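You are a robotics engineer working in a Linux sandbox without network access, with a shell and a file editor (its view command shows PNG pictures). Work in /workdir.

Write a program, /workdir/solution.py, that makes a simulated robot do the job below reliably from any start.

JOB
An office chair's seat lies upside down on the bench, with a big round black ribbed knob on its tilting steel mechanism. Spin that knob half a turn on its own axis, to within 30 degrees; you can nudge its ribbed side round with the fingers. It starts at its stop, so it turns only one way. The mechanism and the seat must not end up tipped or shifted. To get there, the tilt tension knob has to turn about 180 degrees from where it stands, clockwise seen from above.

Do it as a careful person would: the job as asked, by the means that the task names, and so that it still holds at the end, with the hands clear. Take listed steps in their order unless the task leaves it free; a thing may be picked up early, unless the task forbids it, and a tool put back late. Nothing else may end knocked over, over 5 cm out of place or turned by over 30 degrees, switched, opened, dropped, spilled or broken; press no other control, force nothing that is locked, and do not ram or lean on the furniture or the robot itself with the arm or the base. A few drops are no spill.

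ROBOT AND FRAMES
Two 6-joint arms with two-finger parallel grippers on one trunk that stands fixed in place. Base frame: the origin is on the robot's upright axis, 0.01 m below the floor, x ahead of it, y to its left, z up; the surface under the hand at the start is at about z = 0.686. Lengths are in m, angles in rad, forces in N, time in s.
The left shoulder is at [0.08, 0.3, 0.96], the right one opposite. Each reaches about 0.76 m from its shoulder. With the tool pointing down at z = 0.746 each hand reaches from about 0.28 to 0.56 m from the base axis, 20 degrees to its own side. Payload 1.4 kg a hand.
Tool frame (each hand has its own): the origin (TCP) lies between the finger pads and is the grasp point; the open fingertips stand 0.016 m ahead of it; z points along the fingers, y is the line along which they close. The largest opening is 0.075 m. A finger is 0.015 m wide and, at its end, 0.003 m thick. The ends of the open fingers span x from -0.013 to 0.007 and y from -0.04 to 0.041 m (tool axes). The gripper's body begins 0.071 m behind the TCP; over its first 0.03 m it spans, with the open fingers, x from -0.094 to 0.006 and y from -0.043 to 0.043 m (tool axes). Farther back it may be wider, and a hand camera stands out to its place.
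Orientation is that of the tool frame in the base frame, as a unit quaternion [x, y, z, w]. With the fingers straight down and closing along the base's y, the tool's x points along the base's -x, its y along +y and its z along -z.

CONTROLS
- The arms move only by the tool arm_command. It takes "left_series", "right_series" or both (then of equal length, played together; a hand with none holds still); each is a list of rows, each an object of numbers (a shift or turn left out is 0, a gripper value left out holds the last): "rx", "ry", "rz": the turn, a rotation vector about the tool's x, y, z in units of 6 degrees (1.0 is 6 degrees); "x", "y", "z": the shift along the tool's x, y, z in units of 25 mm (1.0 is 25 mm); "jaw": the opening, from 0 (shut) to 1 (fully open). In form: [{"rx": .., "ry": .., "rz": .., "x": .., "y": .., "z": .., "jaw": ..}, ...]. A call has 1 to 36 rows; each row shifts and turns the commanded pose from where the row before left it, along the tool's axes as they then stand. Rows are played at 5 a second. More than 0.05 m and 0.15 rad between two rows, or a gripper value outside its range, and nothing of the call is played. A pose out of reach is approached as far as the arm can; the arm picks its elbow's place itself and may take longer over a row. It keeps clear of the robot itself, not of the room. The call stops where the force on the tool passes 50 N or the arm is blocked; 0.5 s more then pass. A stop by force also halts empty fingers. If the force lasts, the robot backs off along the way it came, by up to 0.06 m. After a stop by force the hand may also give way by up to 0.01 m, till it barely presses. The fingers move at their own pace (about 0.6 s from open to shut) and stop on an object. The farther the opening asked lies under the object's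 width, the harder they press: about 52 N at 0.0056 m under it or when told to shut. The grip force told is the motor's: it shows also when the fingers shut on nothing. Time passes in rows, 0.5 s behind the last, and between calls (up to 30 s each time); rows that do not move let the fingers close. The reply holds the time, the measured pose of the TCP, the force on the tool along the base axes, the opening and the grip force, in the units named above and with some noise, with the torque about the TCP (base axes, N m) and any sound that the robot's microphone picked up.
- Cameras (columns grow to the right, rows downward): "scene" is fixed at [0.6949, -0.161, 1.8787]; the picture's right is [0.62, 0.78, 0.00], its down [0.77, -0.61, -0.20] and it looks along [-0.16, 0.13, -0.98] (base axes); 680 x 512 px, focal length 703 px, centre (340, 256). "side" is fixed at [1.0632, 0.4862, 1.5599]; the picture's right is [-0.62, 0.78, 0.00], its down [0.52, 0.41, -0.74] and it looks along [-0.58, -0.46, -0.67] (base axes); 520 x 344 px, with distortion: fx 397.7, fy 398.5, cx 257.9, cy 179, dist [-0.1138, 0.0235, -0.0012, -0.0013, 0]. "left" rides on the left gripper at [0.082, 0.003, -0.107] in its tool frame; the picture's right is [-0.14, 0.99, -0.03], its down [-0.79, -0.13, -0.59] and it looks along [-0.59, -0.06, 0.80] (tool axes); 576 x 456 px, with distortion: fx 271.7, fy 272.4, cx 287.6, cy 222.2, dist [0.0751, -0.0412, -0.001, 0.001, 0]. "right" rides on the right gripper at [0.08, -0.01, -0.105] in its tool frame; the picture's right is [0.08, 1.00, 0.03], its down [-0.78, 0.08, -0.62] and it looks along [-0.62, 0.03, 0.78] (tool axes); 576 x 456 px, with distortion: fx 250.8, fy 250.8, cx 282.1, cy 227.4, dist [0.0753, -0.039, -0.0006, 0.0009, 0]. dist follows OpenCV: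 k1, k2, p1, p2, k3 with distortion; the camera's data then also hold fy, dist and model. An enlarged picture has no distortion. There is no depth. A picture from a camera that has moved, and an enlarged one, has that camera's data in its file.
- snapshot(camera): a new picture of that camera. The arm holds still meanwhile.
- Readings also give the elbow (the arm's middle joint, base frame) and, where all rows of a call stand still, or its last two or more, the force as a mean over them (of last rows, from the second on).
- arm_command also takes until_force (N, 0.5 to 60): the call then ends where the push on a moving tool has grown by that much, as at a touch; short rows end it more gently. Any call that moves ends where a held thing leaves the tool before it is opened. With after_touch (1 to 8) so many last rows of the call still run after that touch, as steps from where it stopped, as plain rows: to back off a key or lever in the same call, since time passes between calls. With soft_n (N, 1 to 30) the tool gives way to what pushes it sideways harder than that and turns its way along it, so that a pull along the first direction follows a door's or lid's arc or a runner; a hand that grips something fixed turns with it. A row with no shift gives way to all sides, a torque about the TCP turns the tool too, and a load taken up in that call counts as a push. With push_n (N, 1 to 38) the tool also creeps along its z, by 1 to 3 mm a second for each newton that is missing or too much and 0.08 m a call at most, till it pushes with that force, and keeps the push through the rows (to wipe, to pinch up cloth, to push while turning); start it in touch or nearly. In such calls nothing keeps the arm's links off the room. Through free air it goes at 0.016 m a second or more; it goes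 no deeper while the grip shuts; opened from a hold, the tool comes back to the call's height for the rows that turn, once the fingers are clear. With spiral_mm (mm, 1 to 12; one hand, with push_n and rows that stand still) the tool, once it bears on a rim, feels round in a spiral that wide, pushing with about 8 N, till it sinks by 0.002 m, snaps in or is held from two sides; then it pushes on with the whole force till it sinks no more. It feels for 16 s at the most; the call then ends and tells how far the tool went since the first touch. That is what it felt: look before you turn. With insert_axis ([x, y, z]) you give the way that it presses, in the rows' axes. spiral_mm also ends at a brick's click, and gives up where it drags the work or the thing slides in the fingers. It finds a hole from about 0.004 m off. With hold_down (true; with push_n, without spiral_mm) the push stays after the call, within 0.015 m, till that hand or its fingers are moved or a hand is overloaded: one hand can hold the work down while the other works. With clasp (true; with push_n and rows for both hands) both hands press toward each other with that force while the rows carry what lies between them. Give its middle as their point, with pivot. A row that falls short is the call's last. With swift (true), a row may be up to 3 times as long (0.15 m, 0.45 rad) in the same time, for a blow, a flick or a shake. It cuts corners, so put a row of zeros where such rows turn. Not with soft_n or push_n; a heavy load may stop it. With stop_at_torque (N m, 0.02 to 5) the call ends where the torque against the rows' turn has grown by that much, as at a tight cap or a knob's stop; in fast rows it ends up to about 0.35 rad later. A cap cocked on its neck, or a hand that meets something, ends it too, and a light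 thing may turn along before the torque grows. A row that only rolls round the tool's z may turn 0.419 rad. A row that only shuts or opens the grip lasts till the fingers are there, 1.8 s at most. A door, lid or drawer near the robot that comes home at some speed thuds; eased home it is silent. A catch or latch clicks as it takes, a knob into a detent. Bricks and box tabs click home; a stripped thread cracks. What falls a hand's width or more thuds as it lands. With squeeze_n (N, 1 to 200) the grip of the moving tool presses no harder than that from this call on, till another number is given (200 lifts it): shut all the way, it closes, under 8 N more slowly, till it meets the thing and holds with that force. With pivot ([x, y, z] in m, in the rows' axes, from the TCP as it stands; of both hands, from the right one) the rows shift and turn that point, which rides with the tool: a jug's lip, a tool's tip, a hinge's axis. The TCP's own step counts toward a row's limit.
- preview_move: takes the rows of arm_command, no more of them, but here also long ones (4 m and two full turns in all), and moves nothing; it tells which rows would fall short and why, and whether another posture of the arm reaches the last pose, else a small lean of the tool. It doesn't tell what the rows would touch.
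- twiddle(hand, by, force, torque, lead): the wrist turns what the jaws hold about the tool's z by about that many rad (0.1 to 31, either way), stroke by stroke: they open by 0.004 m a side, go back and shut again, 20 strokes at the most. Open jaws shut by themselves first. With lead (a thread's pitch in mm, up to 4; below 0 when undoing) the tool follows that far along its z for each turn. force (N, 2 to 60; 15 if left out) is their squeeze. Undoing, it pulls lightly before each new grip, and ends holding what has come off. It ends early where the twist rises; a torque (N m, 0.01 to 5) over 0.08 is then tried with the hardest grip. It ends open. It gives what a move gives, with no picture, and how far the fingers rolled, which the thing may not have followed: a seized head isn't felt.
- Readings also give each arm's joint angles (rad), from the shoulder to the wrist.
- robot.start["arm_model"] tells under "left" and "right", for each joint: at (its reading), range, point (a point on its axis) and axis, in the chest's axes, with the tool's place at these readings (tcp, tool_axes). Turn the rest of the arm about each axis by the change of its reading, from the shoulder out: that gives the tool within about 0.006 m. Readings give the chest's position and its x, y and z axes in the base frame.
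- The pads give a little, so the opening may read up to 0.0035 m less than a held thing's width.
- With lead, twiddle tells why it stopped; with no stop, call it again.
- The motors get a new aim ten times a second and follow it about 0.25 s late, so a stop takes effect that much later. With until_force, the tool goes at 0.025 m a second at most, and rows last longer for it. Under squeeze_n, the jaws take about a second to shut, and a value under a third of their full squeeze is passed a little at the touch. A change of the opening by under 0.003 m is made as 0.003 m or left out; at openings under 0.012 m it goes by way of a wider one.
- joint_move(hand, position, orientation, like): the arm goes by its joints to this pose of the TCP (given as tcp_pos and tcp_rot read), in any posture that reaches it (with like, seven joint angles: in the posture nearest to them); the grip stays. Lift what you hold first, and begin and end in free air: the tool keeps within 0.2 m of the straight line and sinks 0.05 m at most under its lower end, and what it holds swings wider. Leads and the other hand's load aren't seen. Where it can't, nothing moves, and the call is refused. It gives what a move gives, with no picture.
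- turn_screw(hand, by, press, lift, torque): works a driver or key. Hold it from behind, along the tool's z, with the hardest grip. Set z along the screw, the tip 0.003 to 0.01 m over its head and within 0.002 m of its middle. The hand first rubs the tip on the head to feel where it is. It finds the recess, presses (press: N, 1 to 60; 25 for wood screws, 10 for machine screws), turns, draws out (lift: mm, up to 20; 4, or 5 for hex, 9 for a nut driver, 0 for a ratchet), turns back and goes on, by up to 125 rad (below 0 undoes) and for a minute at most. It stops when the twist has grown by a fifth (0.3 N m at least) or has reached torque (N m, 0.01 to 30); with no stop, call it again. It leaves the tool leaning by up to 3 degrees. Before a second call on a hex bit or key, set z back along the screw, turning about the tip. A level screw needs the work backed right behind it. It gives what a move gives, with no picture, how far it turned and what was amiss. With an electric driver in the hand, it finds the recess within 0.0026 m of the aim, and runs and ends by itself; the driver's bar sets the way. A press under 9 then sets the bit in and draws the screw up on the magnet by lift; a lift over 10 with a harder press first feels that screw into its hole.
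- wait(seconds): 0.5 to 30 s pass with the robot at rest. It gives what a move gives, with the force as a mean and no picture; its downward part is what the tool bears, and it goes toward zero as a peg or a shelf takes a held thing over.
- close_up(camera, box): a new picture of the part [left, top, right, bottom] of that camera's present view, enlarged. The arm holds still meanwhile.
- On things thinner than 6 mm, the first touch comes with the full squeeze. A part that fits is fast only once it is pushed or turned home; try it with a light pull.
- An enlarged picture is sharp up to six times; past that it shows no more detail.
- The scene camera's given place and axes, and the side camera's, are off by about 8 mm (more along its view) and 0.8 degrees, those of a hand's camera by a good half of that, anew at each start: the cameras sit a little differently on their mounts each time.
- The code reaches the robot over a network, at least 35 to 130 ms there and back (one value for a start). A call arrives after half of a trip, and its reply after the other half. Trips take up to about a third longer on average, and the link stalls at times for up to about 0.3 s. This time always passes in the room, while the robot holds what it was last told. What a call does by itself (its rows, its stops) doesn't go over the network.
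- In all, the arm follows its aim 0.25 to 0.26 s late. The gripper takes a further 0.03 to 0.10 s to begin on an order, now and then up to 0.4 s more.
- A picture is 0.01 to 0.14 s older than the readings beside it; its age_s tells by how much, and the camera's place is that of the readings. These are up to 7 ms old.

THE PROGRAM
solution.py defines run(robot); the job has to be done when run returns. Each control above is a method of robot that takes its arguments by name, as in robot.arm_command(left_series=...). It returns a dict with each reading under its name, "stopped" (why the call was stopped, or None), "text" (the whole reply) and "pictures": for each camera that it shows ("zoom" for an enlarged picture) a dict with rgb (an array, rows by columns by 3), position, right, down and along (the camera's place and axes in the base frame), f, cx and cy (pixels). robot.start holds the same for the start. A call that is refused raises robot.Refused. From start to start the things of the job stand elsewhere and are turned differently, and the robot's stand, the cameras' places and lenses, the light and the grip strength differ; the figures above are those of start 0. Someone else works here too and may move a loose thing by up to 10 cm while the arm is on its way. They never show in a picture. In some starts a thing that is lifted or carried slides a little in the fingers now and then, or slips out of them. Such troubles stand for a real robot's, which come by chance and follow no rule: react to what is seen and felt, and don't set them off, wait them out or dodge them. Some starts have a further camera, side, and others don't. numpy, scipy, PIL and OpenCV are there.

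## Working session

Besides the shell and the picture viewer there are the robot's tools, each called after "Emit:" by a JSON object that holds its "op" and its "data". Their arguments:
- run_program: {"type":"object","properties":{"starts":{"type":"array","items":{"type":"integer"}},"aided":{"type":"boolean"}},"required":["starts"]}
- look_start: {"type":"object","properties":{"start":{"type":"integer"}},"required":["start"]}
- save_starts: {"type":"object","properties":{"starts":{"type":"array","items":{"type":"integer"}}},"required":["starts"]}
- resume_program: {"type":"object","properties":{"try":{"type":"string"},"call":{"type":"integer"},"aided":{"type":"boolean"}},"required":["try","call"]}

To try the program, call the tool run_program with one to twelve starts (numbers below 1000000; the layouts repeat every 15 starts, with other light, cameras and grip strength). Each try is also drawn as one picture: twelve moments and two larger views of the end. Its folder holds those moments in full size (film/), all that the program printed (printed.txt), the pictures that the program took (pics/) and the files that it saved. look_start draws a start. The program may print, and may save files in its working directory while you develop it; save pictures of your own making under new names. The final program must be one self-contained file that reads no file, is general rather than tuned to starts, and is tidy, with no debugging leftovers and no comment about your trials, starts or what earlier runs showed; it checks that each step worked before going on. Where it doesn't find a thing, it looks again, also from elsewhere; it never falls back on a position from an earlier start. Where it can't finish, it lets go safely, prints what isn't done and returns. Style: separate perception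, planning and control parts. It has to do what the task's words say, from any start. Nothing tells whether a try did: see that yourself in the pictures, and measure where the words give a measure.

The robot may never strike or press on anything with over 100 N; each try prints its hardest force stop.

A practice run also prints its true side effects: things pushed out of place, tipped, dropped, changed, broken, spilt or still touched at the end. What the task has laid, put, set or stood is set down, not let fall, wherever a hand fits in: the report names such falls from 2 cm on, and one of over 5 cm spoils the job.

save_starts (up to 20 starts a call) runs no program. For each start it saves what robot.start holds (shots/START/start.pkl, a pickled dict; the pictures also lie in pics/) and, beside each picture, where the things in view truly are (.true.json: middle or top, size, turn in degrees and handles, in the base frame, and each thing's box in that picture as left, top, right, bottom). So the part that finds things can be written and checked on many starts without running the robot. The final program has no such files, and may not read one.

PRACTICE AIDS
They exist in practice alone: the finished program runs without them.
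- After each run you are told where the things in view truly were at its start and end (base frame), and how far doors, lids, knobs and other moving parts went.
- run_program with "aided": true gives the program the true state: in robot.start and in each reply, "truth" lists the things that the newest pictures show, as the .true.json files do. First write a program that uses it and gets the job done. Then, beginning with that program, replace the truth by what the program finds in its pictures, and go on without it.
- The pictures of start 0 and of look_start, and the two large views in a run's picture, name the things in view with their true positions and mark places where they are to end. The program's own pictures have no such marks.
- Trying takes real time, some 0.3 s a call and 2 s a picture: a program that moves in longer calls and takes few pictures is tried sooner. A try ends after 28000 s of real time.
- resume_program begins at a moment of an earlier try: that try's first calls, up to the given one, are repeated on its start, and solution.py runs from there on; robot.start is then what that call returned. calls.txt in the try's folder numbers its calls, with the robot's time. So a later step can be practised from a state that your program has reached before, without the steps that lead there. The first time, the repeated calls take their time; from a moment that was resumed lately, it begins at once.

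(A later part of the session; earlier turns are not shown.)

View /workdir/m1.png

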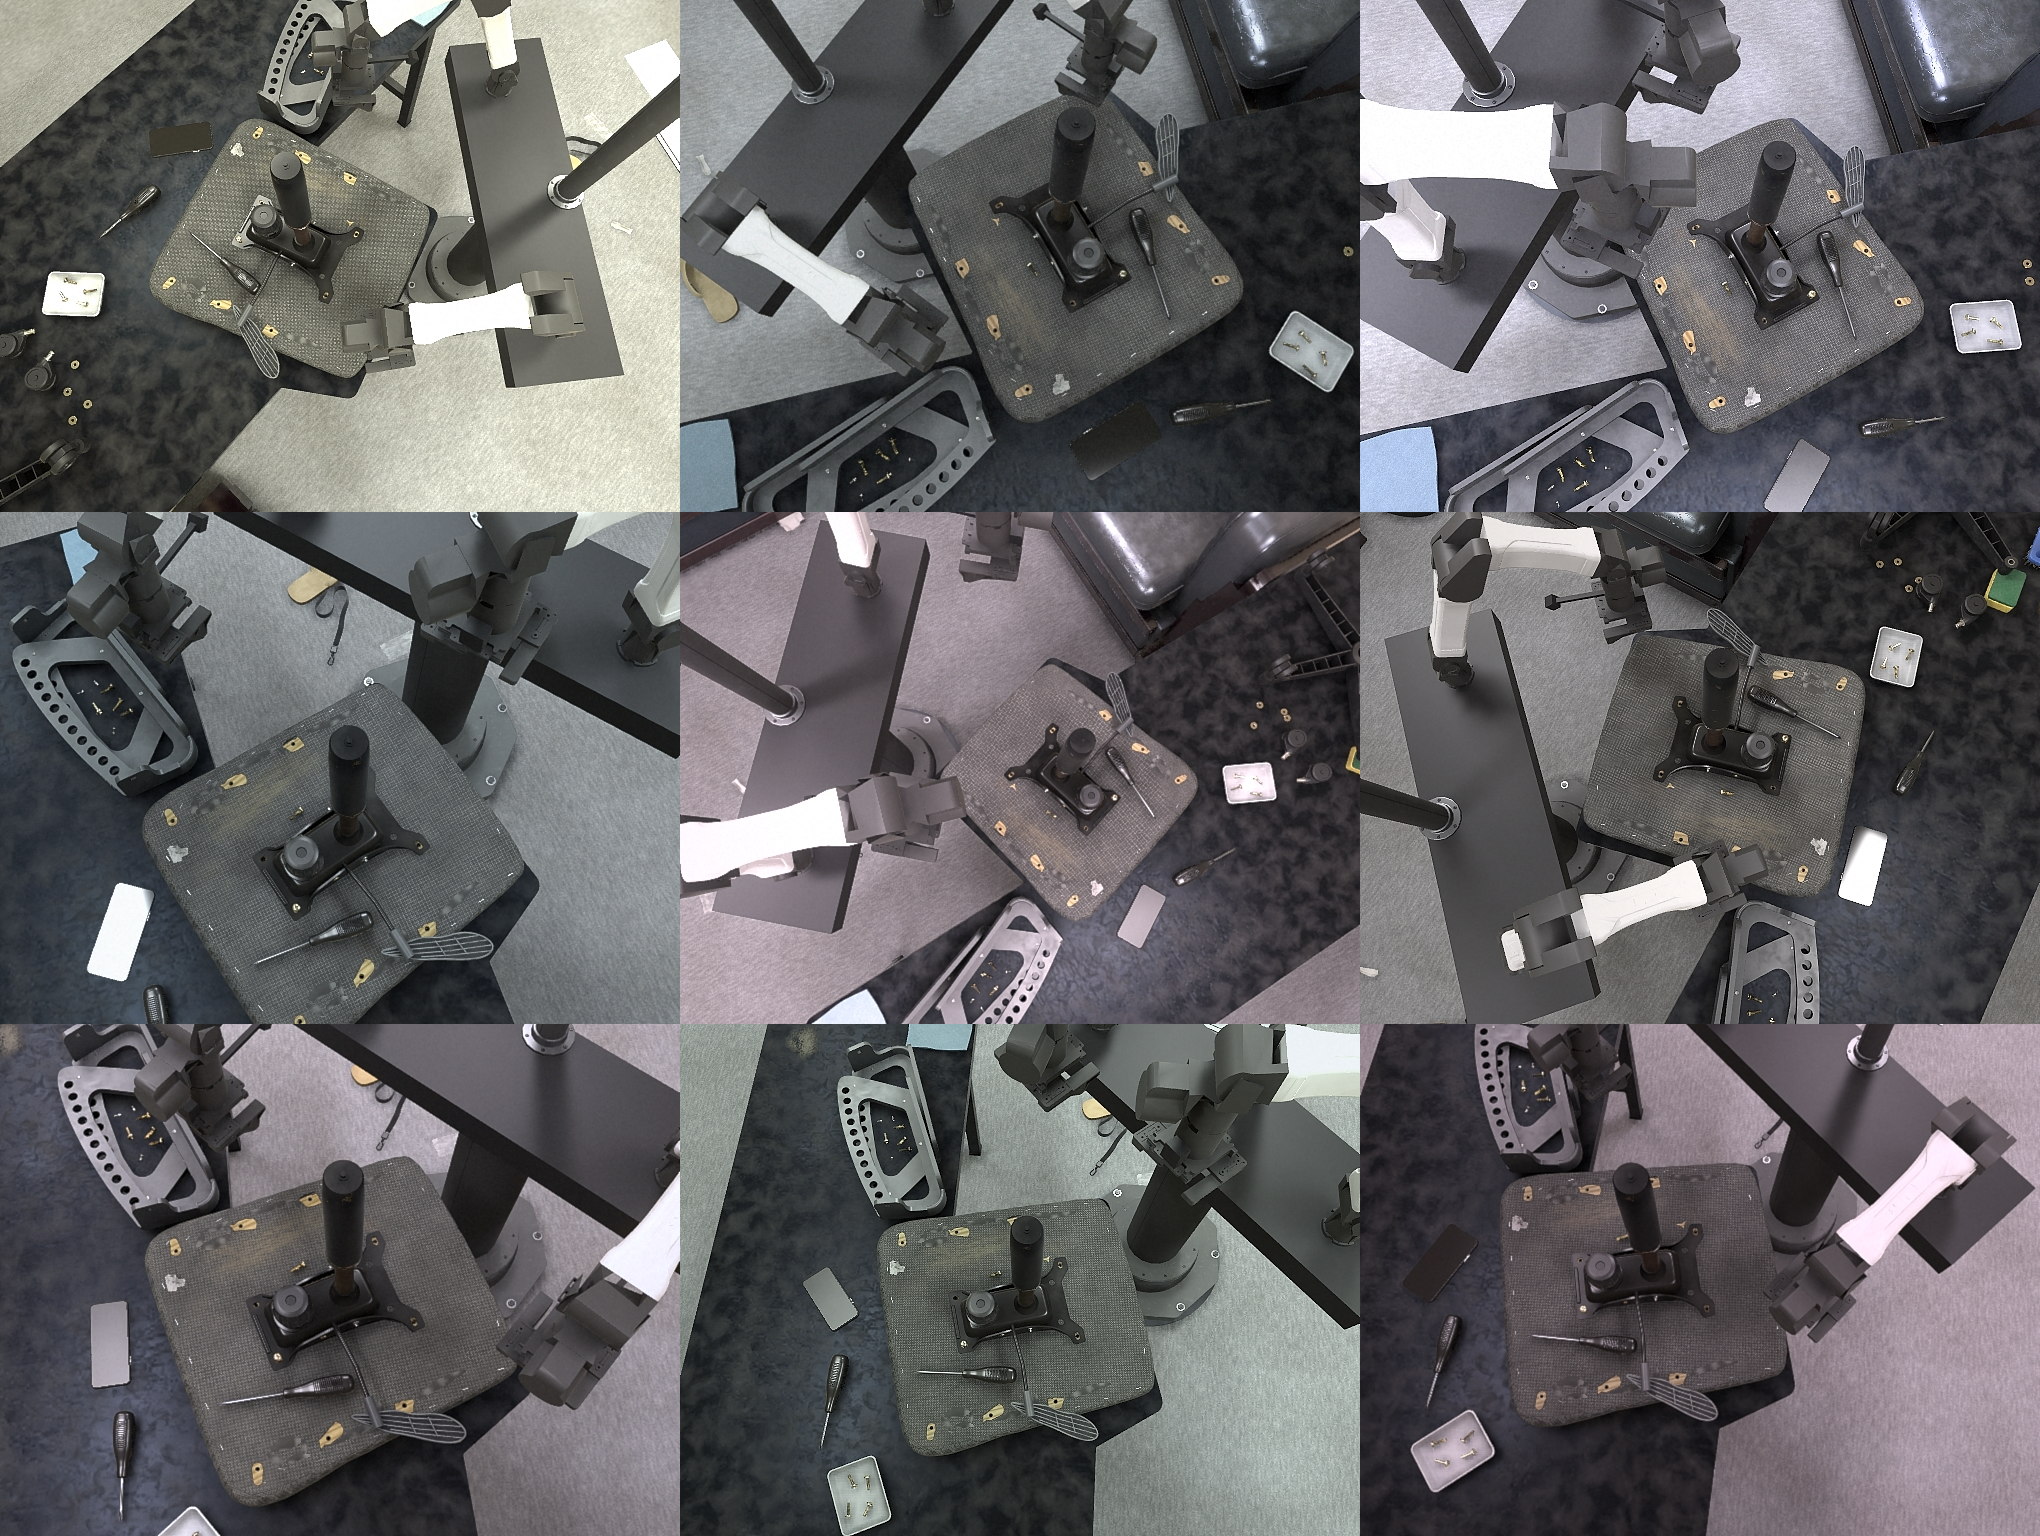

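View /workdir/ms.png

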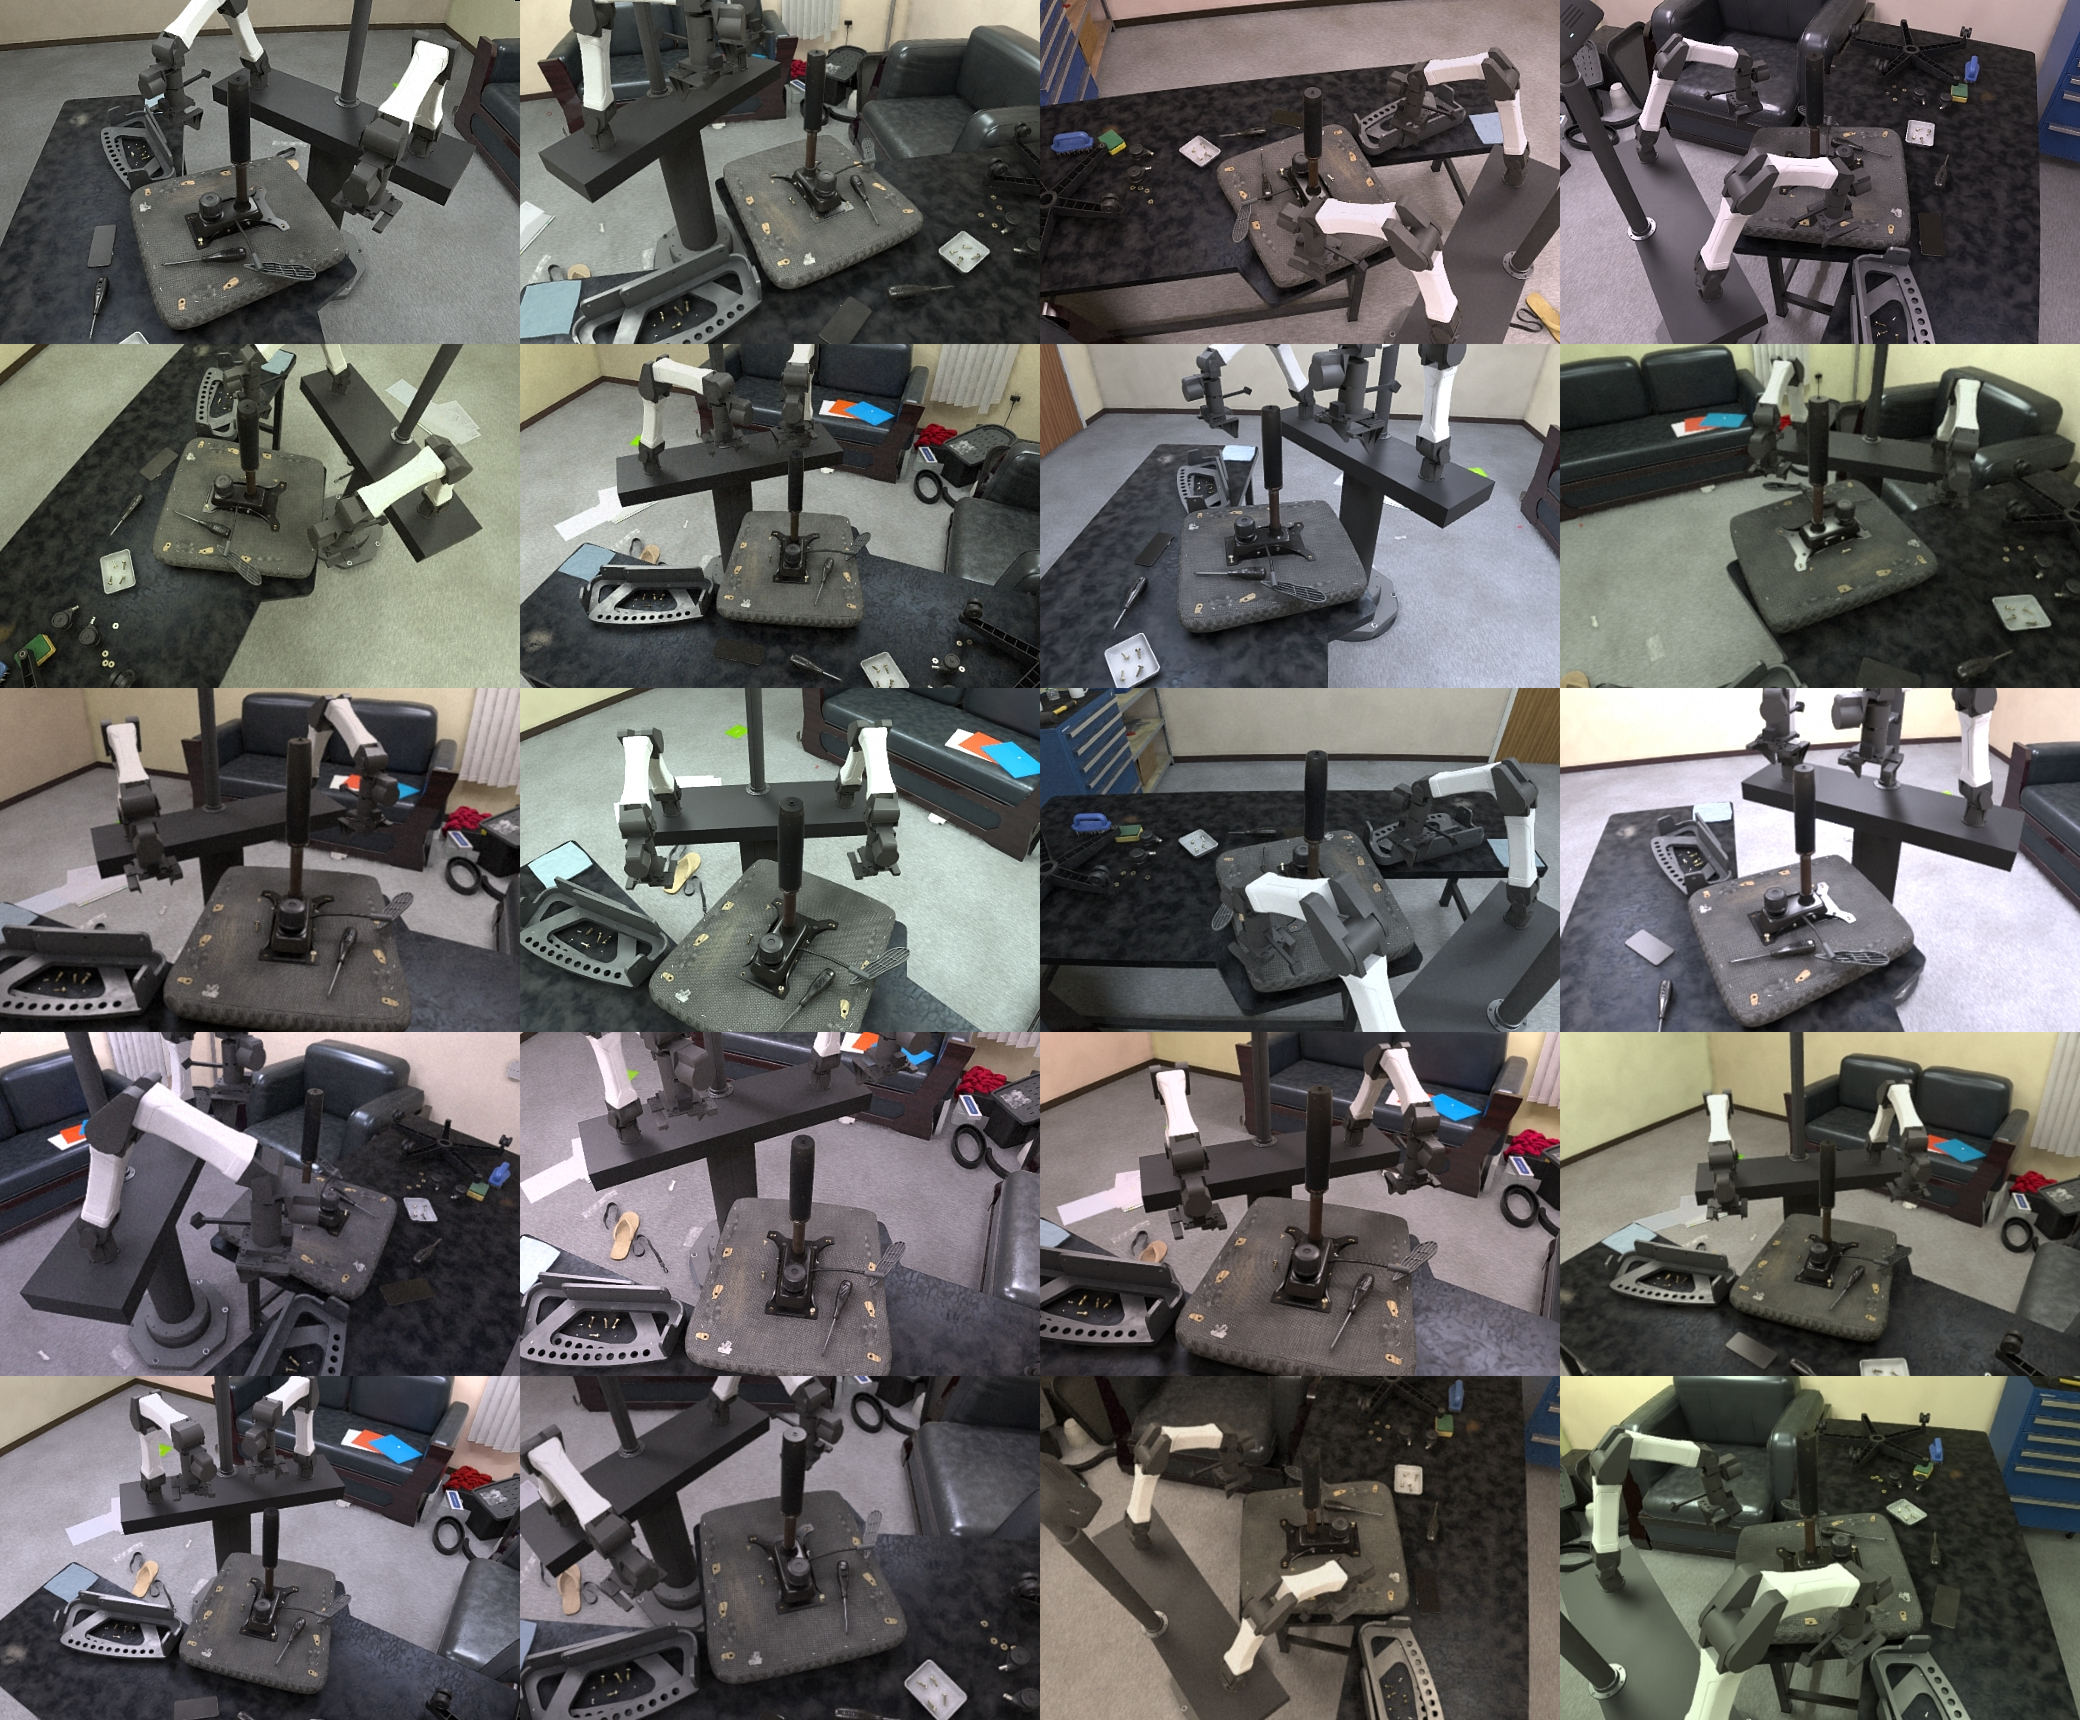

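```bash
cd /workdir; cat > solution.py <<'E'
import numpy as np, cv2, pickle
def proj(p,X):
    R=np.array([p['right'],p['down'],p['along']]);c=R@(np.array(X)-p['position'])
    return np.array([p['cx']+p['f']*c[0]/c[2],p['cy']+p['f']*c[1]/c[2]]),c[2]
def run(robot):
    s=robot.start
    t={x['name']:x for x in s['truth']} if isinstance(s['truth'],list) else {x['name']:x for x in s['truth']['things']}
    k=t['tilt tension knob']['centre']
    out=[]
    for cam in ('scene','side'):
        p=s['pictures'][cam]
        for X,w in ((k,0.07),(k,0.3),(np.array(s['right_tcp_pos'])+[0,0,.1],.2),(np.array(s['left_tcp_pos'])+[0,0,.1],.2)):
            u,z=proj(p,X);h=w*p['f']/z
            try:
                r=robot.close_up(camera=cam,box=[int(u[0]-h),int(u[1]-h),int(u[0]+h),int(u[1]+h)])
                print(r['text'],{a:(b if a!='rgb' else b.shape) for a,b in r['pictures']['zoom'].items()}, list(r))
                out.append(r)
            except robot.Refused as e: print('ref',e)
    r=robot.preview_move(right_series=[dict(x=-8,y=10)])
    print(r)
    r=robot.preview_move(right_series=[dict(x=-12,y=12)])
    print(r)
    r=robot.arm_command(right_series=[dict(z=-1)])
    print(r['text'],list(r['pictures']))
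E
```

```text
(no output)
```

Emit:
{"op": "run_program", "data": {"starts": [0], "aided": true}}

```text
start 0: the program ran to its end; ended at 2 s after 11 calls; force stops 0; side effects: none; picture: runs/002_start0/film.png
truly, at the start (base frame, m): tilt tension knob middle [0.585, -0.04, 0.839], turned to 0.0 degrees (shut 0.0, open 720.0); chair seat middle [0.536, -0.012, 0.728], turned 61.0 degrees; left-hand loop armrest middle [0.487, -0.511, 0.741], turned -113.0 degrees; seat height lever middle [0.611, 0.176, 0.802], turned to -0.0 degrees (shut 0.0, open 9.0); machine screw middle [0.513, -0.093, 0.763], turned -129.0 degrees; machine screw middle [0.465, -0.481, 0.691], turned -146.0 degrees; machine screw middle [0.458, -0.504, 0.691], turned 102.0 degrees; small trim screw middle [0.505, -0.484, 0.688], turned -91.0 degrees; machine screw middle [0.44, -0.539, 0.691], turned 72.0 degrees; machine screw middle [0.482, -0.536, 0.691], turned -8.0 degrees; right-hand loop armrest middle [0.453, -0.545, 0.728], turned -115.0 degrees; gas lift middle [0.511, 0.001, 0.888], turned 45.0 degrees; tilt housing middle [0.548, -0.019, 0.788], turned to -0.0 degrees (shut 0.0, open 10.0); chair tilt mechanism middle [0.531, -0.01, 0.777], turned 61.0 degrees; small trim screw middle [0.466, -0.582, 0.688], turned -161.0 degrees; long cross-head screwdriver middle [0.686, 0.024, 0.77], turned 137.0 degrees
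truly, at the end (base frame, m): tilt tension knob middle [0.585, -0.04, 0.839], turned to 0.0 degrees (shut 0.0, open 720.0); chair seat middle [0.536, -0.012, 0.728], turned 61.0 degrees; seat height lever middle [0.611, 0.176, 0.802], turned to -0.0 degrees (shut 0.0, open 9.0); left-hand loop armrest middle [0.487, -0.511, 0.741], turned -113.0 degrees; machine screw middle [0.513, -0.093, 0.763], turned -129.0 degrees; machine screw middle [0.465, -0.481, 0.691], turned -146.0 degrees; machine screw middle [0.458, -0.504, 0.691], turned 102.0 degrees; small trim screw middle [0.505, -0.484, 0.688], turned -91.0 degrees; machine screw middle [0.44, -0.539, 0.691], turned 72.0 degrees; right-hand loop armrest middle [0.453, -0.545, 0.728], turned -115.0 degrees; gas lift middle [0.511, 0.001, 0.888], turned 45.0 degrees; machine screw middle [0.482, -0.536, 0.691], turned -8.0 degrees; tilt housing middle [0.548, -0.019, 0.788], turned to -0.0 degrees (shut 0.0, open 10.0); chair tilt mechanism middle [0.531, -0.01, 0.777], turned 61.0 degrees; small trim screw middle [0.466, -0.582, 0.688], turned -161.0 degrees; long cross-head screwdriver middle [0.686, 0.024, 0.77], turned 137.0 degrees
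truly, parts that move: tilt tension knob turns from 0 (shut) to 720 (open) degrees: 0 at the start, 0 to 0 on the way, 0 at the end; seat height lever turns from 0 (shut) to 9 (open) degrees: -0 at the start, -0 to -0 on the way, -0 at the end; tilt housing turns from 0 (shut) to 10 (open) degrees: -0 at the start, -0 to -0 on the way, -0 at the end
ot_top_z': [0.752, 0.774]}, {'name': 'machine screw', 'centre': [0.465, -0.481, 0.691], 'size': [0.013, 0.013, 0.028], 'yaw': -146.0, 'tilt': 81, 'foot_top_z': [0.68, 0.702]}, {'name': 'machine screw', 'centre': [0.458, -0.504, 0.691], 'size': [0.013, 0.013, 0.028], 'yaw': 102.0, 'tilt': 81, 'foot_top_z': [0.68, 0.702]}, {'name': 'small trim screw', 'centre': [0.505, -0.484, 0.688], 'size': [0.007, 0.007, 0.011], 'yaw': -91.0, 'tilt': 80, 'foot_top_z': [0.683, 0.694]}, {'name': 'machine screw', 'centre': [0.44, -0.539, 0.691], 'size': [0.013, 0.013, 0.028], 'yaw': 72.0, 'tilt': 81, 'foot_top_z': [0.68, 0.702]}, {'name': 'machine screw', 'centre': [0.482, -0.536, 0.691], 'size': [0.013, 0.013, 0.028], 'yaw': -8.0, 'tilt': 81, 'foot_top_z': [0.68, 0.702]}, {'name': 'right-hand loop armrest', 'centre': [0.453, -0.545, 0.728], 'size': [0.406, 0.181, 0.084], 'yaw': -115.0, 'tilt': 0, 'foot_top_z': [0.686, 0.77]}, {'name': 'gas lift', 'centre': [0.511, 0.001, 0.888], 'size': [0.027, 0.027, 0.174], 'yaw': 45.0, 'tilt': 0, 'foot_top_z': [0.801, 0.975]}, {'name': 'tilt housing', 'centre': [0.548, -0.019, 0.788], 'moves': 'turns', 'axis': [-0.48, -0.88, 0.0], 'pivot': [0.512, 0.0, 0.783], 'now': -0.0, 'shut_open': [0.0, 10.0]}, {'name': 'chair tilt mechanism', 'centre': [0.531, -0.01, 0.777], 'size': [0.184, 0.249, 0.038], 'yaw': 61.0, 'tilt': 0, 'foot_top_z': [0.758, 0.797]}, {'name': 'small trim screw', 'centre': [0.466, -0.582, 0.688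], 'size': [0.007, 0.007, 0.011], 'yaw': -161.0, 'tilt': 80, 'foot_top_z': [0.683, 0.694]}, {'name': 'long cross-head screwdriver', 'centre': [0.686, 0.024, 0.77], 'size': [0.03, 0.03, 0.208], 'yaw': 137.0, 'tilt': 88, 'foot_top_z': [0.751, 0.789]}], 'pictures': {}}
clock: 2.0
left_tcp_pos: [0.3974, 0.3039, 0.8849]
left_tcp_rot: [0.0, 1.0, 0.006, 0.001]
left_contact_force: [0.8, -0.2, -0.3]
left_torque: [0.0, -0.01, 0.03]
left_opening: 0.0749
left_grip_force: 0.0
left_joint angles: [-0.005, 0.468, 0.0, 1.627, 1.045, 1.583, -0.005]
left_elbow: [0.199, 0.301, 1.1959]
right_tcp_pos: [0.3952, -0.3032, 0.9026]
right_tcp_rot: [0.0, 1.0, -0.003, -0.008]
right_contact_force: [0.8, -0.7, -2.1]
right_torque: [-0.02, -0.04, 0.03]
right_opening: 0.0749
right_grip_force: 0.0
right_joint angles: [-0.005, 0.459, 0.0, 1.571, 1.127, 1.576, -0.005]
right_elbow: [0.197, -0.3009, 1.1972]
right joints allow a turn about the tool's z of: [2.094, -2.094]
chest position: [0.0, -0.0001, 0.96]
chest axes: [[1.0, 0.0, 0.0], [0.0, 1.0, 0.0], [0.0, 0.0, 1.0]] []
```

```bash
cd /workdir; ls -R runs/002_start0; cat runs/002_start0/calls.txt; cut -c1-900 runs/002_start0/printed.txt
```

```text
runs/002_start0:
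calls.txt
film
film.png
pics
printed.txt
solution.py

runs/002_start0/film:
00_0s.png
01_0s.png
02_0s.png
03_0s.png
04_0s.png
05_0s.png
06_2s.png
07_2s.png
08_2s.png
09_2s.png
10_2s.png
11_2s.png

runs/002_start0/pics:
000_left.json
000_left.png
000_right.json
000_right.png
000_scene.json
000_scene.png
000_side.json
000_side.png
001_zoom.json
001_zoom.png
002_zoom.json
002_zoom.png
003_zoom.json
003_zoom.png
004_zoom.json
004_zoom.png
005_zoom.json
005_zoom.png
006_zoom.json
006_zoom.png
1 0.1 s close_up
2 0.2 s close_up
3 0.6 s close_up
4 0.7 s close_up
5 0.8 s close_up
6 1.0 s close_up
7 1.1 s preview_move
8 1.2 s preview_move
9 2.0 s arm_command
5.45 times; it has an f, cx and cy of its own {'position': array([ 0.6949, -0.161 ,  1.8787]), 'right': array([0.6237, 0.7817, 0.    ]), 'down': array([ 0.7652, -0.6105, -0.2043]), 'along': array([-0.1597,  0.1274, -0.9789]), 'f': 3831.0, 'cx': 247.4, 'cy': 59.9, 'age_s': 0.085, 'rgb': (512, 680, 3)} ['stopped', 'text', '5.45 times; it has an f, cx and cy of its own', 'truth', 'pictures']
1.27 times; it has an f, cx and cy of its own {'position': array([ 0.6949, -0.161 ,  1.8787]), 'right': array([0.6237, 0.7817, 0.    ]), 'down': array([ 0.7652, -0.6105, -0.2043]), 'along': array([-0.1597,  0.1274, -0.9789]), 'f': 895.8, 'cx': 318.3, 'cy': 210.1, 'age_s': 0.081, 'rgb': (512, 680, 3)} ['stopped', 'text', '1.27 times; it has an f, cx and cy of its own', 'truth', 'pictures']
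ref -45 is not a number from 0 to 680
ref -122 is not a number from 0 to 512
6.17 times; it has an f, cx and cy of its own {'position': array([1.0632, 0.4862, 1.5599]), 'right': array([-0.6208,  0.7839,  0.    ]), 'down': array([ 0.5239,  0.4149, -0.7439]), 'along': array([-0.5832, -0.4618, -0.6683]), 'f': 2453.4, 'cx': 547.4, 'cy': 11.9, 'age_s': 0.096, 'rgb': (347, 520, 3)} ['stopped', 'text', '6.17 times; it has an f, cx and cy of its own', 'truth', 'pictures']
1.41 times; it has an f, cx and cy of its own {'position': array([1.0632, 0.4862, 1.5599]), 'right': array([-0.6208,  0.7839,  0.    ]), 'down': array([ 0.5239,  0.4149, -0.7439]), 'along': array([-0.5832, -0.4618, -0.6683]), 'f': 562.7, 'cx': 328.5, 'cy': 134.3, 'age_s': 0.082, 'rgb': (347, 520, 3)} ['stopped', 'text', '1.41 times; it has an f, cx and cy of its own', 'truth', 'pictures']
2.40 times; it has an f, cx and cy of its own {'position': array([1.0632, 0.4862, 1.5599]), 'right': array([-0.6208,  0.7839,  0.    ]), 'down': array([ 0.5239,  0.4149, -0.7439]), 'along': array([-0.5832, -0.4618, -0.6683]), 'f': 954.5, 'cx': 437.5, 'cy': 387.3, 'age_s': 0.089, 'rgb': (347, 520, 3)} ['stopped', 'text', '2.40 times; it has an f, cx and cy of its own', 'truth', 'pictures']
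1.79 times; it has an f, cx and cy of its own {'position': array([1.0632, 0.4862, 1.5599]), 'right': array([-0.6208,  0.7839,  0.    ]), 'down': array([ 0.5239,  0.4149, -0.7439]), 'along': array([-0.5832, -0.4618, -0.6683]), 'f': 711.4, 'cx': 27.2, 'cy': 170.9, 'age_s': 0.085, 'rgb': (347, 520, 3)} ['stopped', 'text', '1.79 times; it has an f, cx and cy of its own', 'truth', 'pictures']
{'stopped': None, 'text': 'right hand would fall short: row 1 (row 1: joint 4 at its end (1 is at the shoulder); short by 0.147 m and 0.0 rad; no clear posture reaches the last pose from here)', 'right hand would fall short': 'row 1 (row 1: joint 4 at its end (1 is at the shoulder); short by 0.147 m and 0.0 rad; no clear posture reaches the last pose from here)', 'truth': [{'name': 'tilt tension knob', 'centre': [0.585, -0.04, 0.839], 'handles': [[0.585, -0.04, 0.843]], 'moves': 'turns', 'axis': [0.0, 0.0, -1.0], 'pivot': [0.585, -0.04, 0.843], 'now': 0.0, 'shut_open': [0.0, 720.0]}, {'name': 'chair seat', 'centre': [0.536, -0.012, 0.728], 'size': [0.481, 0.514, 0.084], 'yaw': 61.0, 'tilt': 0, 'foot_top_z': [0.686, 0.77]}, {'name': 'left-hand loop armrest', 'centre': [0.487, -0.511, 0.741], 'size': [0.406, 0.181, 0.084], 'yaw': -113.0, 'tilt': 0, 'foot_top_z': [0.699, 0.783]}, {'name': '
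{'stopped': None, 'text': 'right hand would fall short: row 1 (row 1: joint 4 at its end (1 is at the shoulder); short by 0.264 m and 0.0 rad; no clear posture reaches the last pose from here)', 'right hand would fall short': 'row 1 (row 1: joint 4 at its end (1 is at the shoulder); short by 0.264 m and 0.0 rad; no clear posture reaches the last pose from here)', 'truth': [{'name': 'tilt tension knob', 'centre': [0.585, -0.04, 0.839], 'handles': [[0.585, -0.04, 0.843]], 'moves': 'turns', 'axis': [0.0, 0.0, -1.0], 'pivot': [0.585, -0.04, 0.843], 'now': 0.0, 'shut_open': [0.0, 720.0]}, {'name': 'chair seat', 'centre': [0.536, -0.012, 0.728], 'size': [0.481, 0.514, 0.084], 'yaw': 61.0, 'tilt': 0, 'foot_top_z': [0.686, 0.77]}, {'name': 'left-hand loop armrest', 'centre': [0.487, -0.511, 0.741], 'size': [0.406, 0.181, 0.084], 'yaw': -113.0, 'tilt': 0, 'foot_top_z': [0.699, 0.783]}, {'name': '
clock: 2.0
left_tcp_pos: [0.3974, 0.3039, 0.8849]
left_tcp_rot: [0.0, 1.0, 0.006, 0.001]
left_contact_force: [0.8, -0.2, -0.3]
left_torque: [0.0, -0.01, 0.03]
left_opening: 0.0749
left_grip_force: 0.0
left_joint angles: [-0.005, 0.468, 0.0, 1.627, 1.045, 1.583, -0.005]
left_elbow: [0.199, 0.301, 1.1959]
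right_tcp_pos: [0.3952, -0.3032, 0.9026]
right_tcp_rot: [0.0, 1.0, -0.003, -0.008]
right_contact_force: [0.8, -0.7, -2.1]
right_torque: [-0.02, -0.04, 0.03]
right_opening: 0.0749
right_grip_force: 0.0
right_joint angles: [-0.005, 0.459, 0.0, 1.571, 1.127, 1.576, -0.005]
right_elbow: [0.197, -0.3009, 1.1972]
right joints allow a turn about the tool's z of: [2.094, -2.094]
chest position: [0.0, -0.0001, 0.96]
chest axes: [[1.0, 0.0, 0.0], [0.0, 1.0, 0.0], [0.0, 0.0, 1.0]] []
```

```bash
cd /workdir; cat > mont.py <<'E'
import sys
from PIL import Image
def mont(files,out,cols=3,scale=1):
    ims=[Image.open(f).convert('RGB') for f in files]
    ims=[i.resize((int(i.width*scale),int(i.height*scale)),Image.LANCZOS) for i in ims]
    w=max(i.width for i in ims);h=max(i.height for i in ims)
    W=Image.new('RGB',(w*cols,h*((len(ims)+cols-1)//cols)))
    for k,i in enumerate(ims): W.paste(i,(w*(k%cols),h*(k//cols)))
    W.save(out)
if __name__=='__main__':
    mont(sys.argv[4:],sys.argv[1],int(sys.argv[2]),float(sys.argv[3]))
E
python mont.py a.png 3 1 runs/002_start0/pics/*zoom.png
```

```text
(no output)
```

View /workdir/a.png

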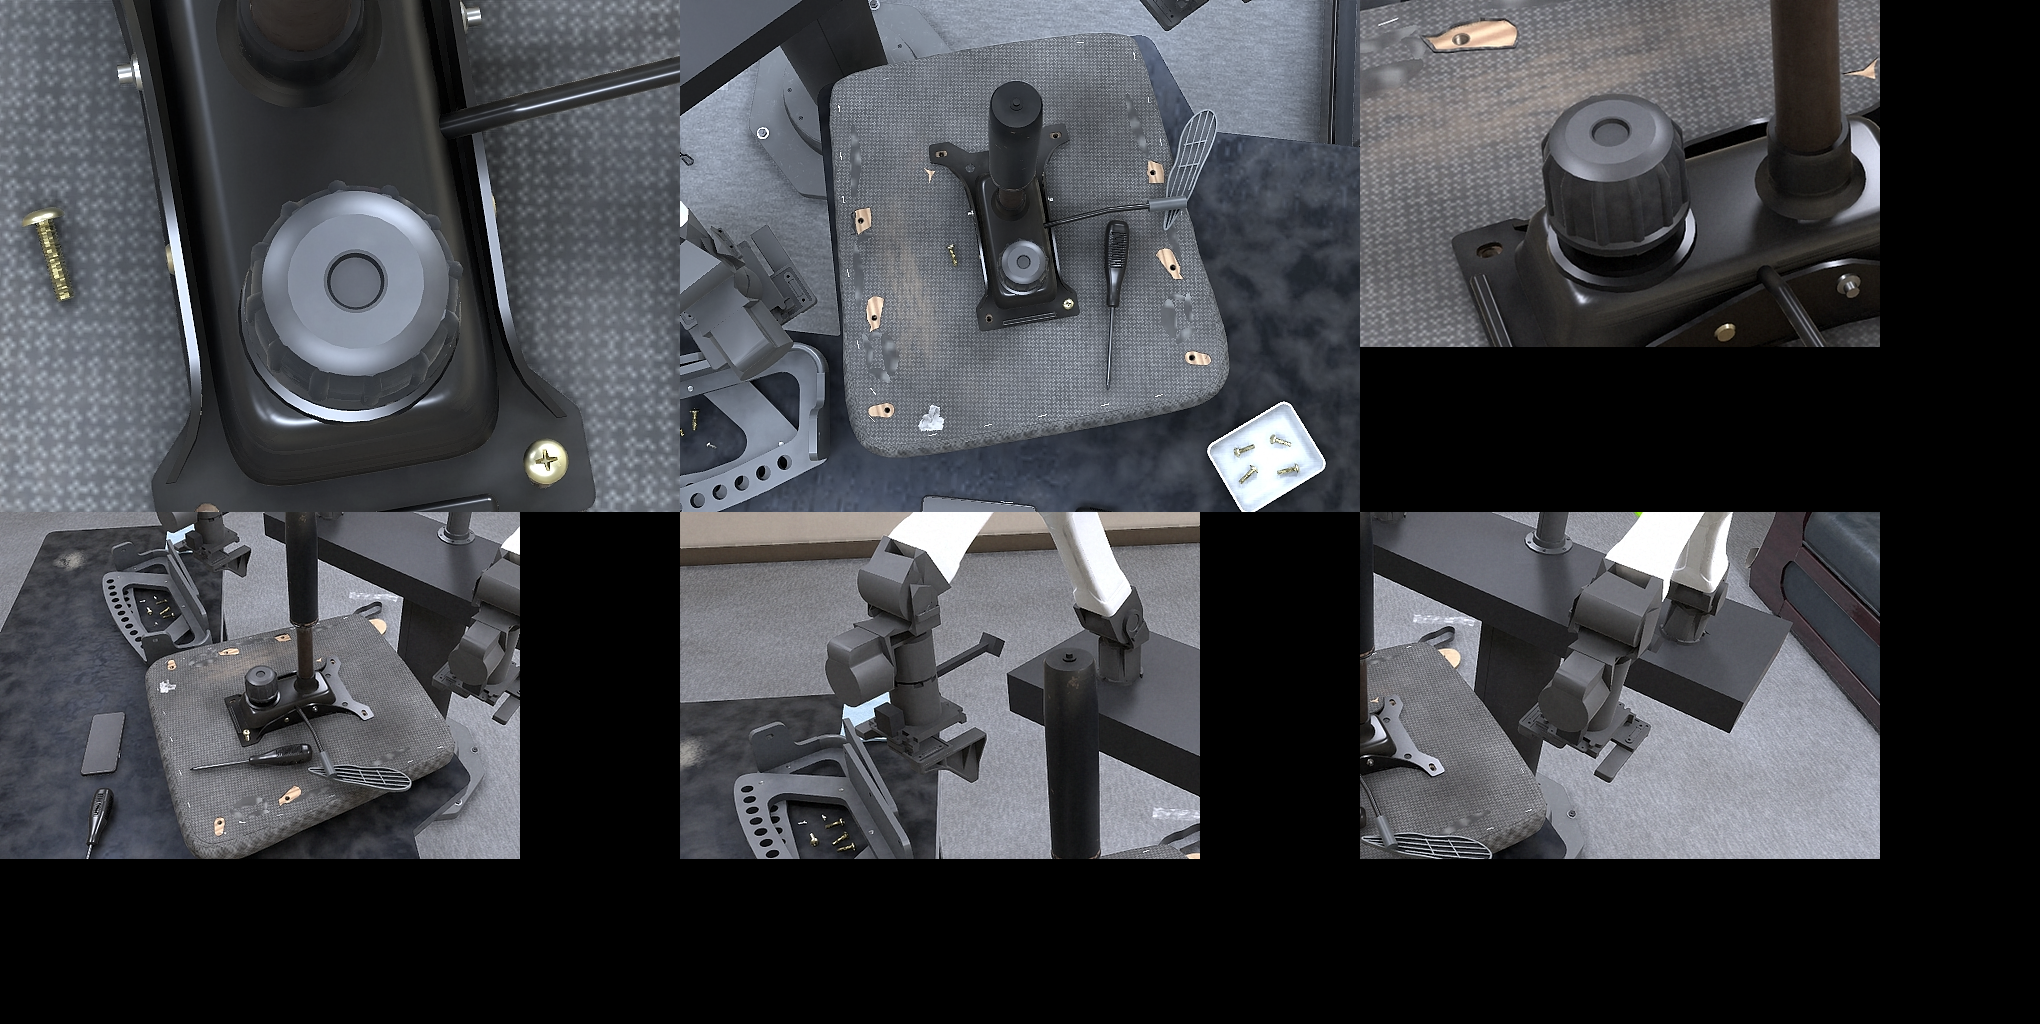

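View /workdir/runs/002_start0/film.png

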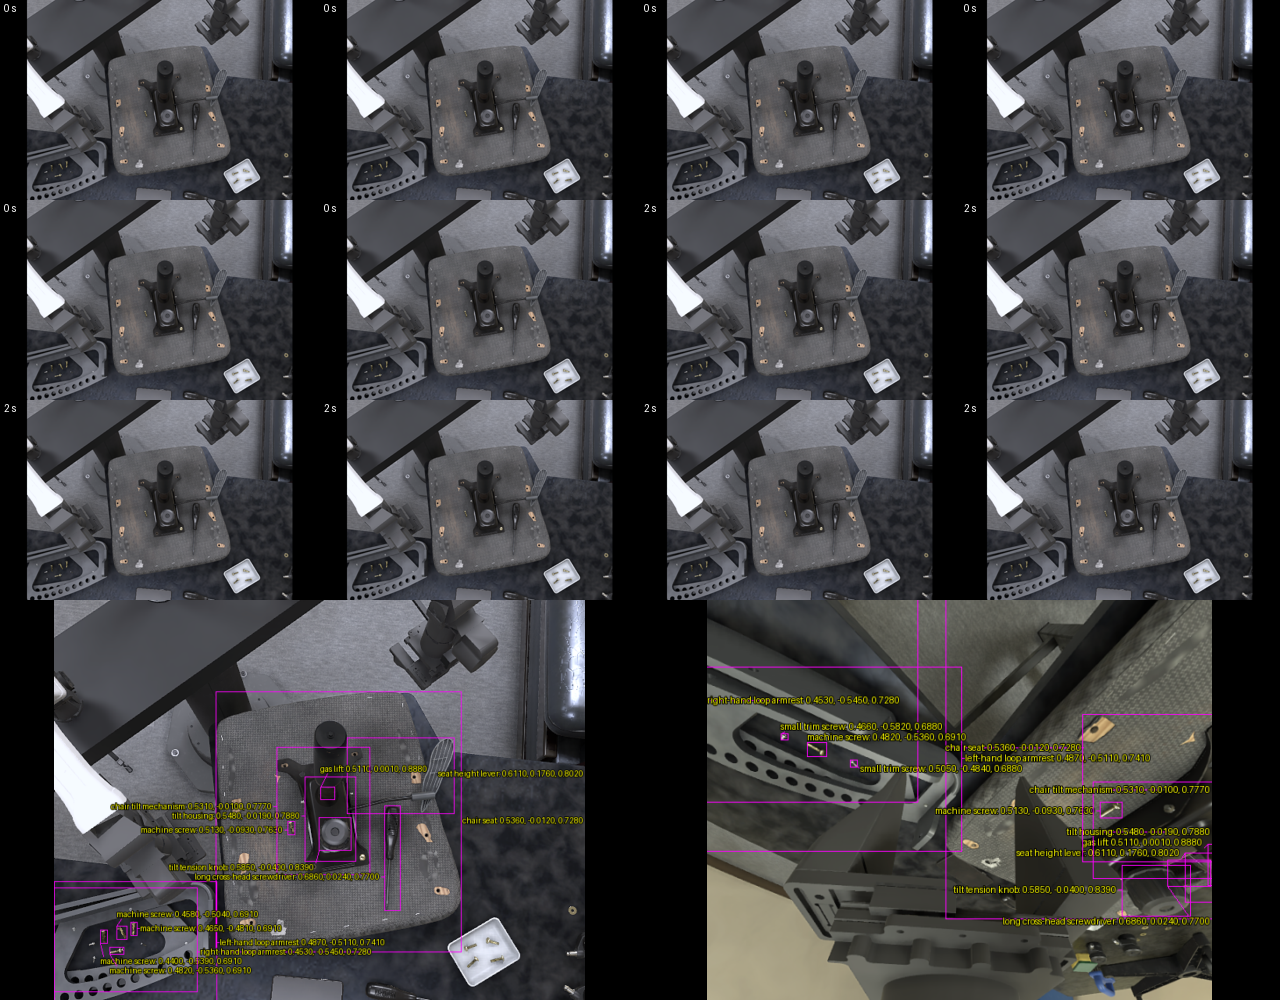

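```bash
cd /workdir; cat > kin.py <<'E'
import numpy as np
from scipy.spatial.transform import Rotation as Rot
class Arm:
    def __init__(s,start,hand):
        m=start['arm_model'][hand]; s.hand=hand
        C=np.array(start['chest axes']).T; o=np.array(start['chest position'])
        s.idx=[i for i,(a,b) in enumerate(m['range']) if b>a]
        s.q0=np.array(m['at'])[s.idx]; s.rng=np.array(m['range'])[s.idx]
        s.pt=np.array(m['point'])[s.idx]@C.T+o
        ax=np.array(m['axis'])[s.idx]@C.T; s.ax=ax/np.linalg.norm(ax,axis=1)[:,None]
        s.tcp=C@m['tcp']+o; s.R0=Rot.from_matrix(C@np.array(m['tool_axes']).T).as_matrix()
    def fk(s,q):
        R=np.eye(3);t=np.zeros(3);P=[];A=[]
        Rs=Rot.from_rotvec(s.ax*(q-s.q0)[:,None]).as_matrix()
        for p,a,Ri in zip(s.pt,s.ax,Rs):
            P.append(R@p+t);A.append(R@a)
            t=t+R@(p-Ri@p);R=R@Ri
        return R@s.tcp+t,R@s.R0,np.array(P),np.array(A)
    def ik(s,p,R,q):
        q=q.copy()
        for _ in range(60):
            p1,R1,P,A=s.fk(q)
            e=np.r_[p-p1,0.2*Rot.from_matrix(R@R1.T).as_rotvec()]
            if np.linalg.norm(e)<2e-4: return q
            J=np.vstack([np.cross(A,p1-P).T,0.2*A.T])
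            d=J.T@np.linalg.solve(J@J.T+1e-4*np.eye(6),e)
            q=np.clip(q+d*min(1,0.3/np.abs(d).max()),s.rng[:,0],s.rng[:,1])
        return None
def grip_R(phi,th):
    z=np.array([-np.cos(phi)*np.cos(th),-np.sin(phi)*np.cos(th),-np.sin(th)])
    y=np.array([np.sin(phi),-np.cos(phi),0.])
    return np.array([np.cross(y,z),y,z]).T
E
cat > t1.py <<'E'
from kin import *
import pickle,json
np.set_printoptions(precision=2,suppress=True)
for n in range(15):
    st=pickle.load(open(f'shots/{n}/start.pkl','rb'))
    t={x['name']:x for x in json.load(open(f'shots/{n}/pics/000_scene.true.json'))['things']}
    k=np.array(t['tilt tension knob']['pivot'])+[0,0,.005];g=np.array(t['gas lift']['centre'])-k
    a=Arm(st,'right')
    s=f'{n} gas {np.degrees(np.arctan2(g[1],g[0]))%360:.0f} '
    for th in (15,25,35,45,55,65):
        ok=[]
        for ph in range(140,320,2):
            q=a.ik(k,grip_R(np.radians(ph),np.radians(th)),np.array([.5,.5,1.6,0,1.57,0]))
            if q is not None and q[2]>0.4 and (np.minimum(q-a.rng[:,0],a.rng[:,1]-q)>0.1).all(): ok.append(ph);ql=q
        s+=f' | {th}: '+(f'{ok[0]}-{ok[-1]}' if ok else '--')
    print(s,ql)
E
python t1.py
```

```text
0 gas 151  | 15: 140-276 | 25: 140-274 | 35: 142-272 | 45: 146-266 | 55: 158-254 | 65: -- [ 0.38  1.21  0.49  1.03  1.1  -0.81]
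1 gas 150  | 15: 140-272 | 25: 144-268 | 35: 148-264 | 45: 156-256 | 55: 176-236 | 65: -- [ 0.41  1.35  0.42  0.83  1.26 -0.48]
2 gas 147  | 15: 162-254 | 25: 172-244 | 35: 194-222 | 45: -- | 55: -- | 65: -- [ 0.43  1.26  0.43  0.51  1.33 -0.17]
3 gas 145  | 15: 140-266 | 25: 140-262 | 35: 142-256 | 45: 152-248 | 55: 176-222 | 65: -- [ 0.29  1.08  0.43  1.06  1.32 -0.37]
4 gas 146  | 15: 146-262 | 25: 154-254 | 35: 164-244 | 45: 190-218 | 55: -- | 65: -- [ 0.38  1.19  0.41  0.77  1.37 -0.2 ]
5 gas 157  | 15: 154-280 | 25: 158-276 | 35: 162-272 | 45: 172-262 | 55: 200-234 | 65: -- [ 0.62  1.37  0.42  0.77  1.39 -0.27]
6 gas 156  | 15: 162-274 | 25: 168-268 | 35: 176-260 | 45: 196-240 | 55: -- | 65: -- [ 0.61  1.4   0.41  0.59  1.27 -0.32]
7 gas 312  | 15: 140-280 | 25: 142-278 | 35: 146-276 | 45: 152-270 | 55: 166-256 | 65: -- [ 0.46  1.09  0.47  1.16  1.12 -0.77]
8 gas 147  | 15: 146-260 | 25: 154-252 | 35: 164-240 | 45: -- | 55: -- | 65: -- [ 0.27  1.21  0.46  0.68  0.96 -0.51]
9 gas 148  | 15: 160-254 | 25: 170-244 | 35: 192-222 | 45: -- | 55: -- | 65: -- [ 0.42  1.22  0.4   0.58  1.32 -0.18]
10 gas 153  | 15: 148-266 | 25: 156-260 | 35: 166-250 | 45: 190-226 | 55: -- | 65: -- [ 0.43  1.15  0.41  0.84  1.31 -0.27]
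11 gas 145  | 15: 140-282 | 25: 140-284 | 35: 140-286 | 45: 140-288 | 55: 140-288 | 65: 140-288 [ 0.41  1.33  0.4   1.37  1.14 -1.47]
12 gas 157  | 15: 148-276 | 25: 152-272 | 35: 158-266 | 45: 168-256 | 55: 198-226 | 65: -- [ 0.54  1.34  0.43  0.78  1.42 -0.22]
13 gas 148  | 15: 140-268 | 25: 140-266 | 35: 144-260 | 45: 152-252 | 55: 172-234 | 65: -- [ 0.34  1.34  0.42  0.86  1.24 -0.51]
14 gas 148  | 15: 140-268 | 25: 140-264 | 35: 146-258 | 45: 158-246 | 55: 194-210 | 65: -- [ 0.37  1.12  0.41  1.01  1.48 -0.13]
```

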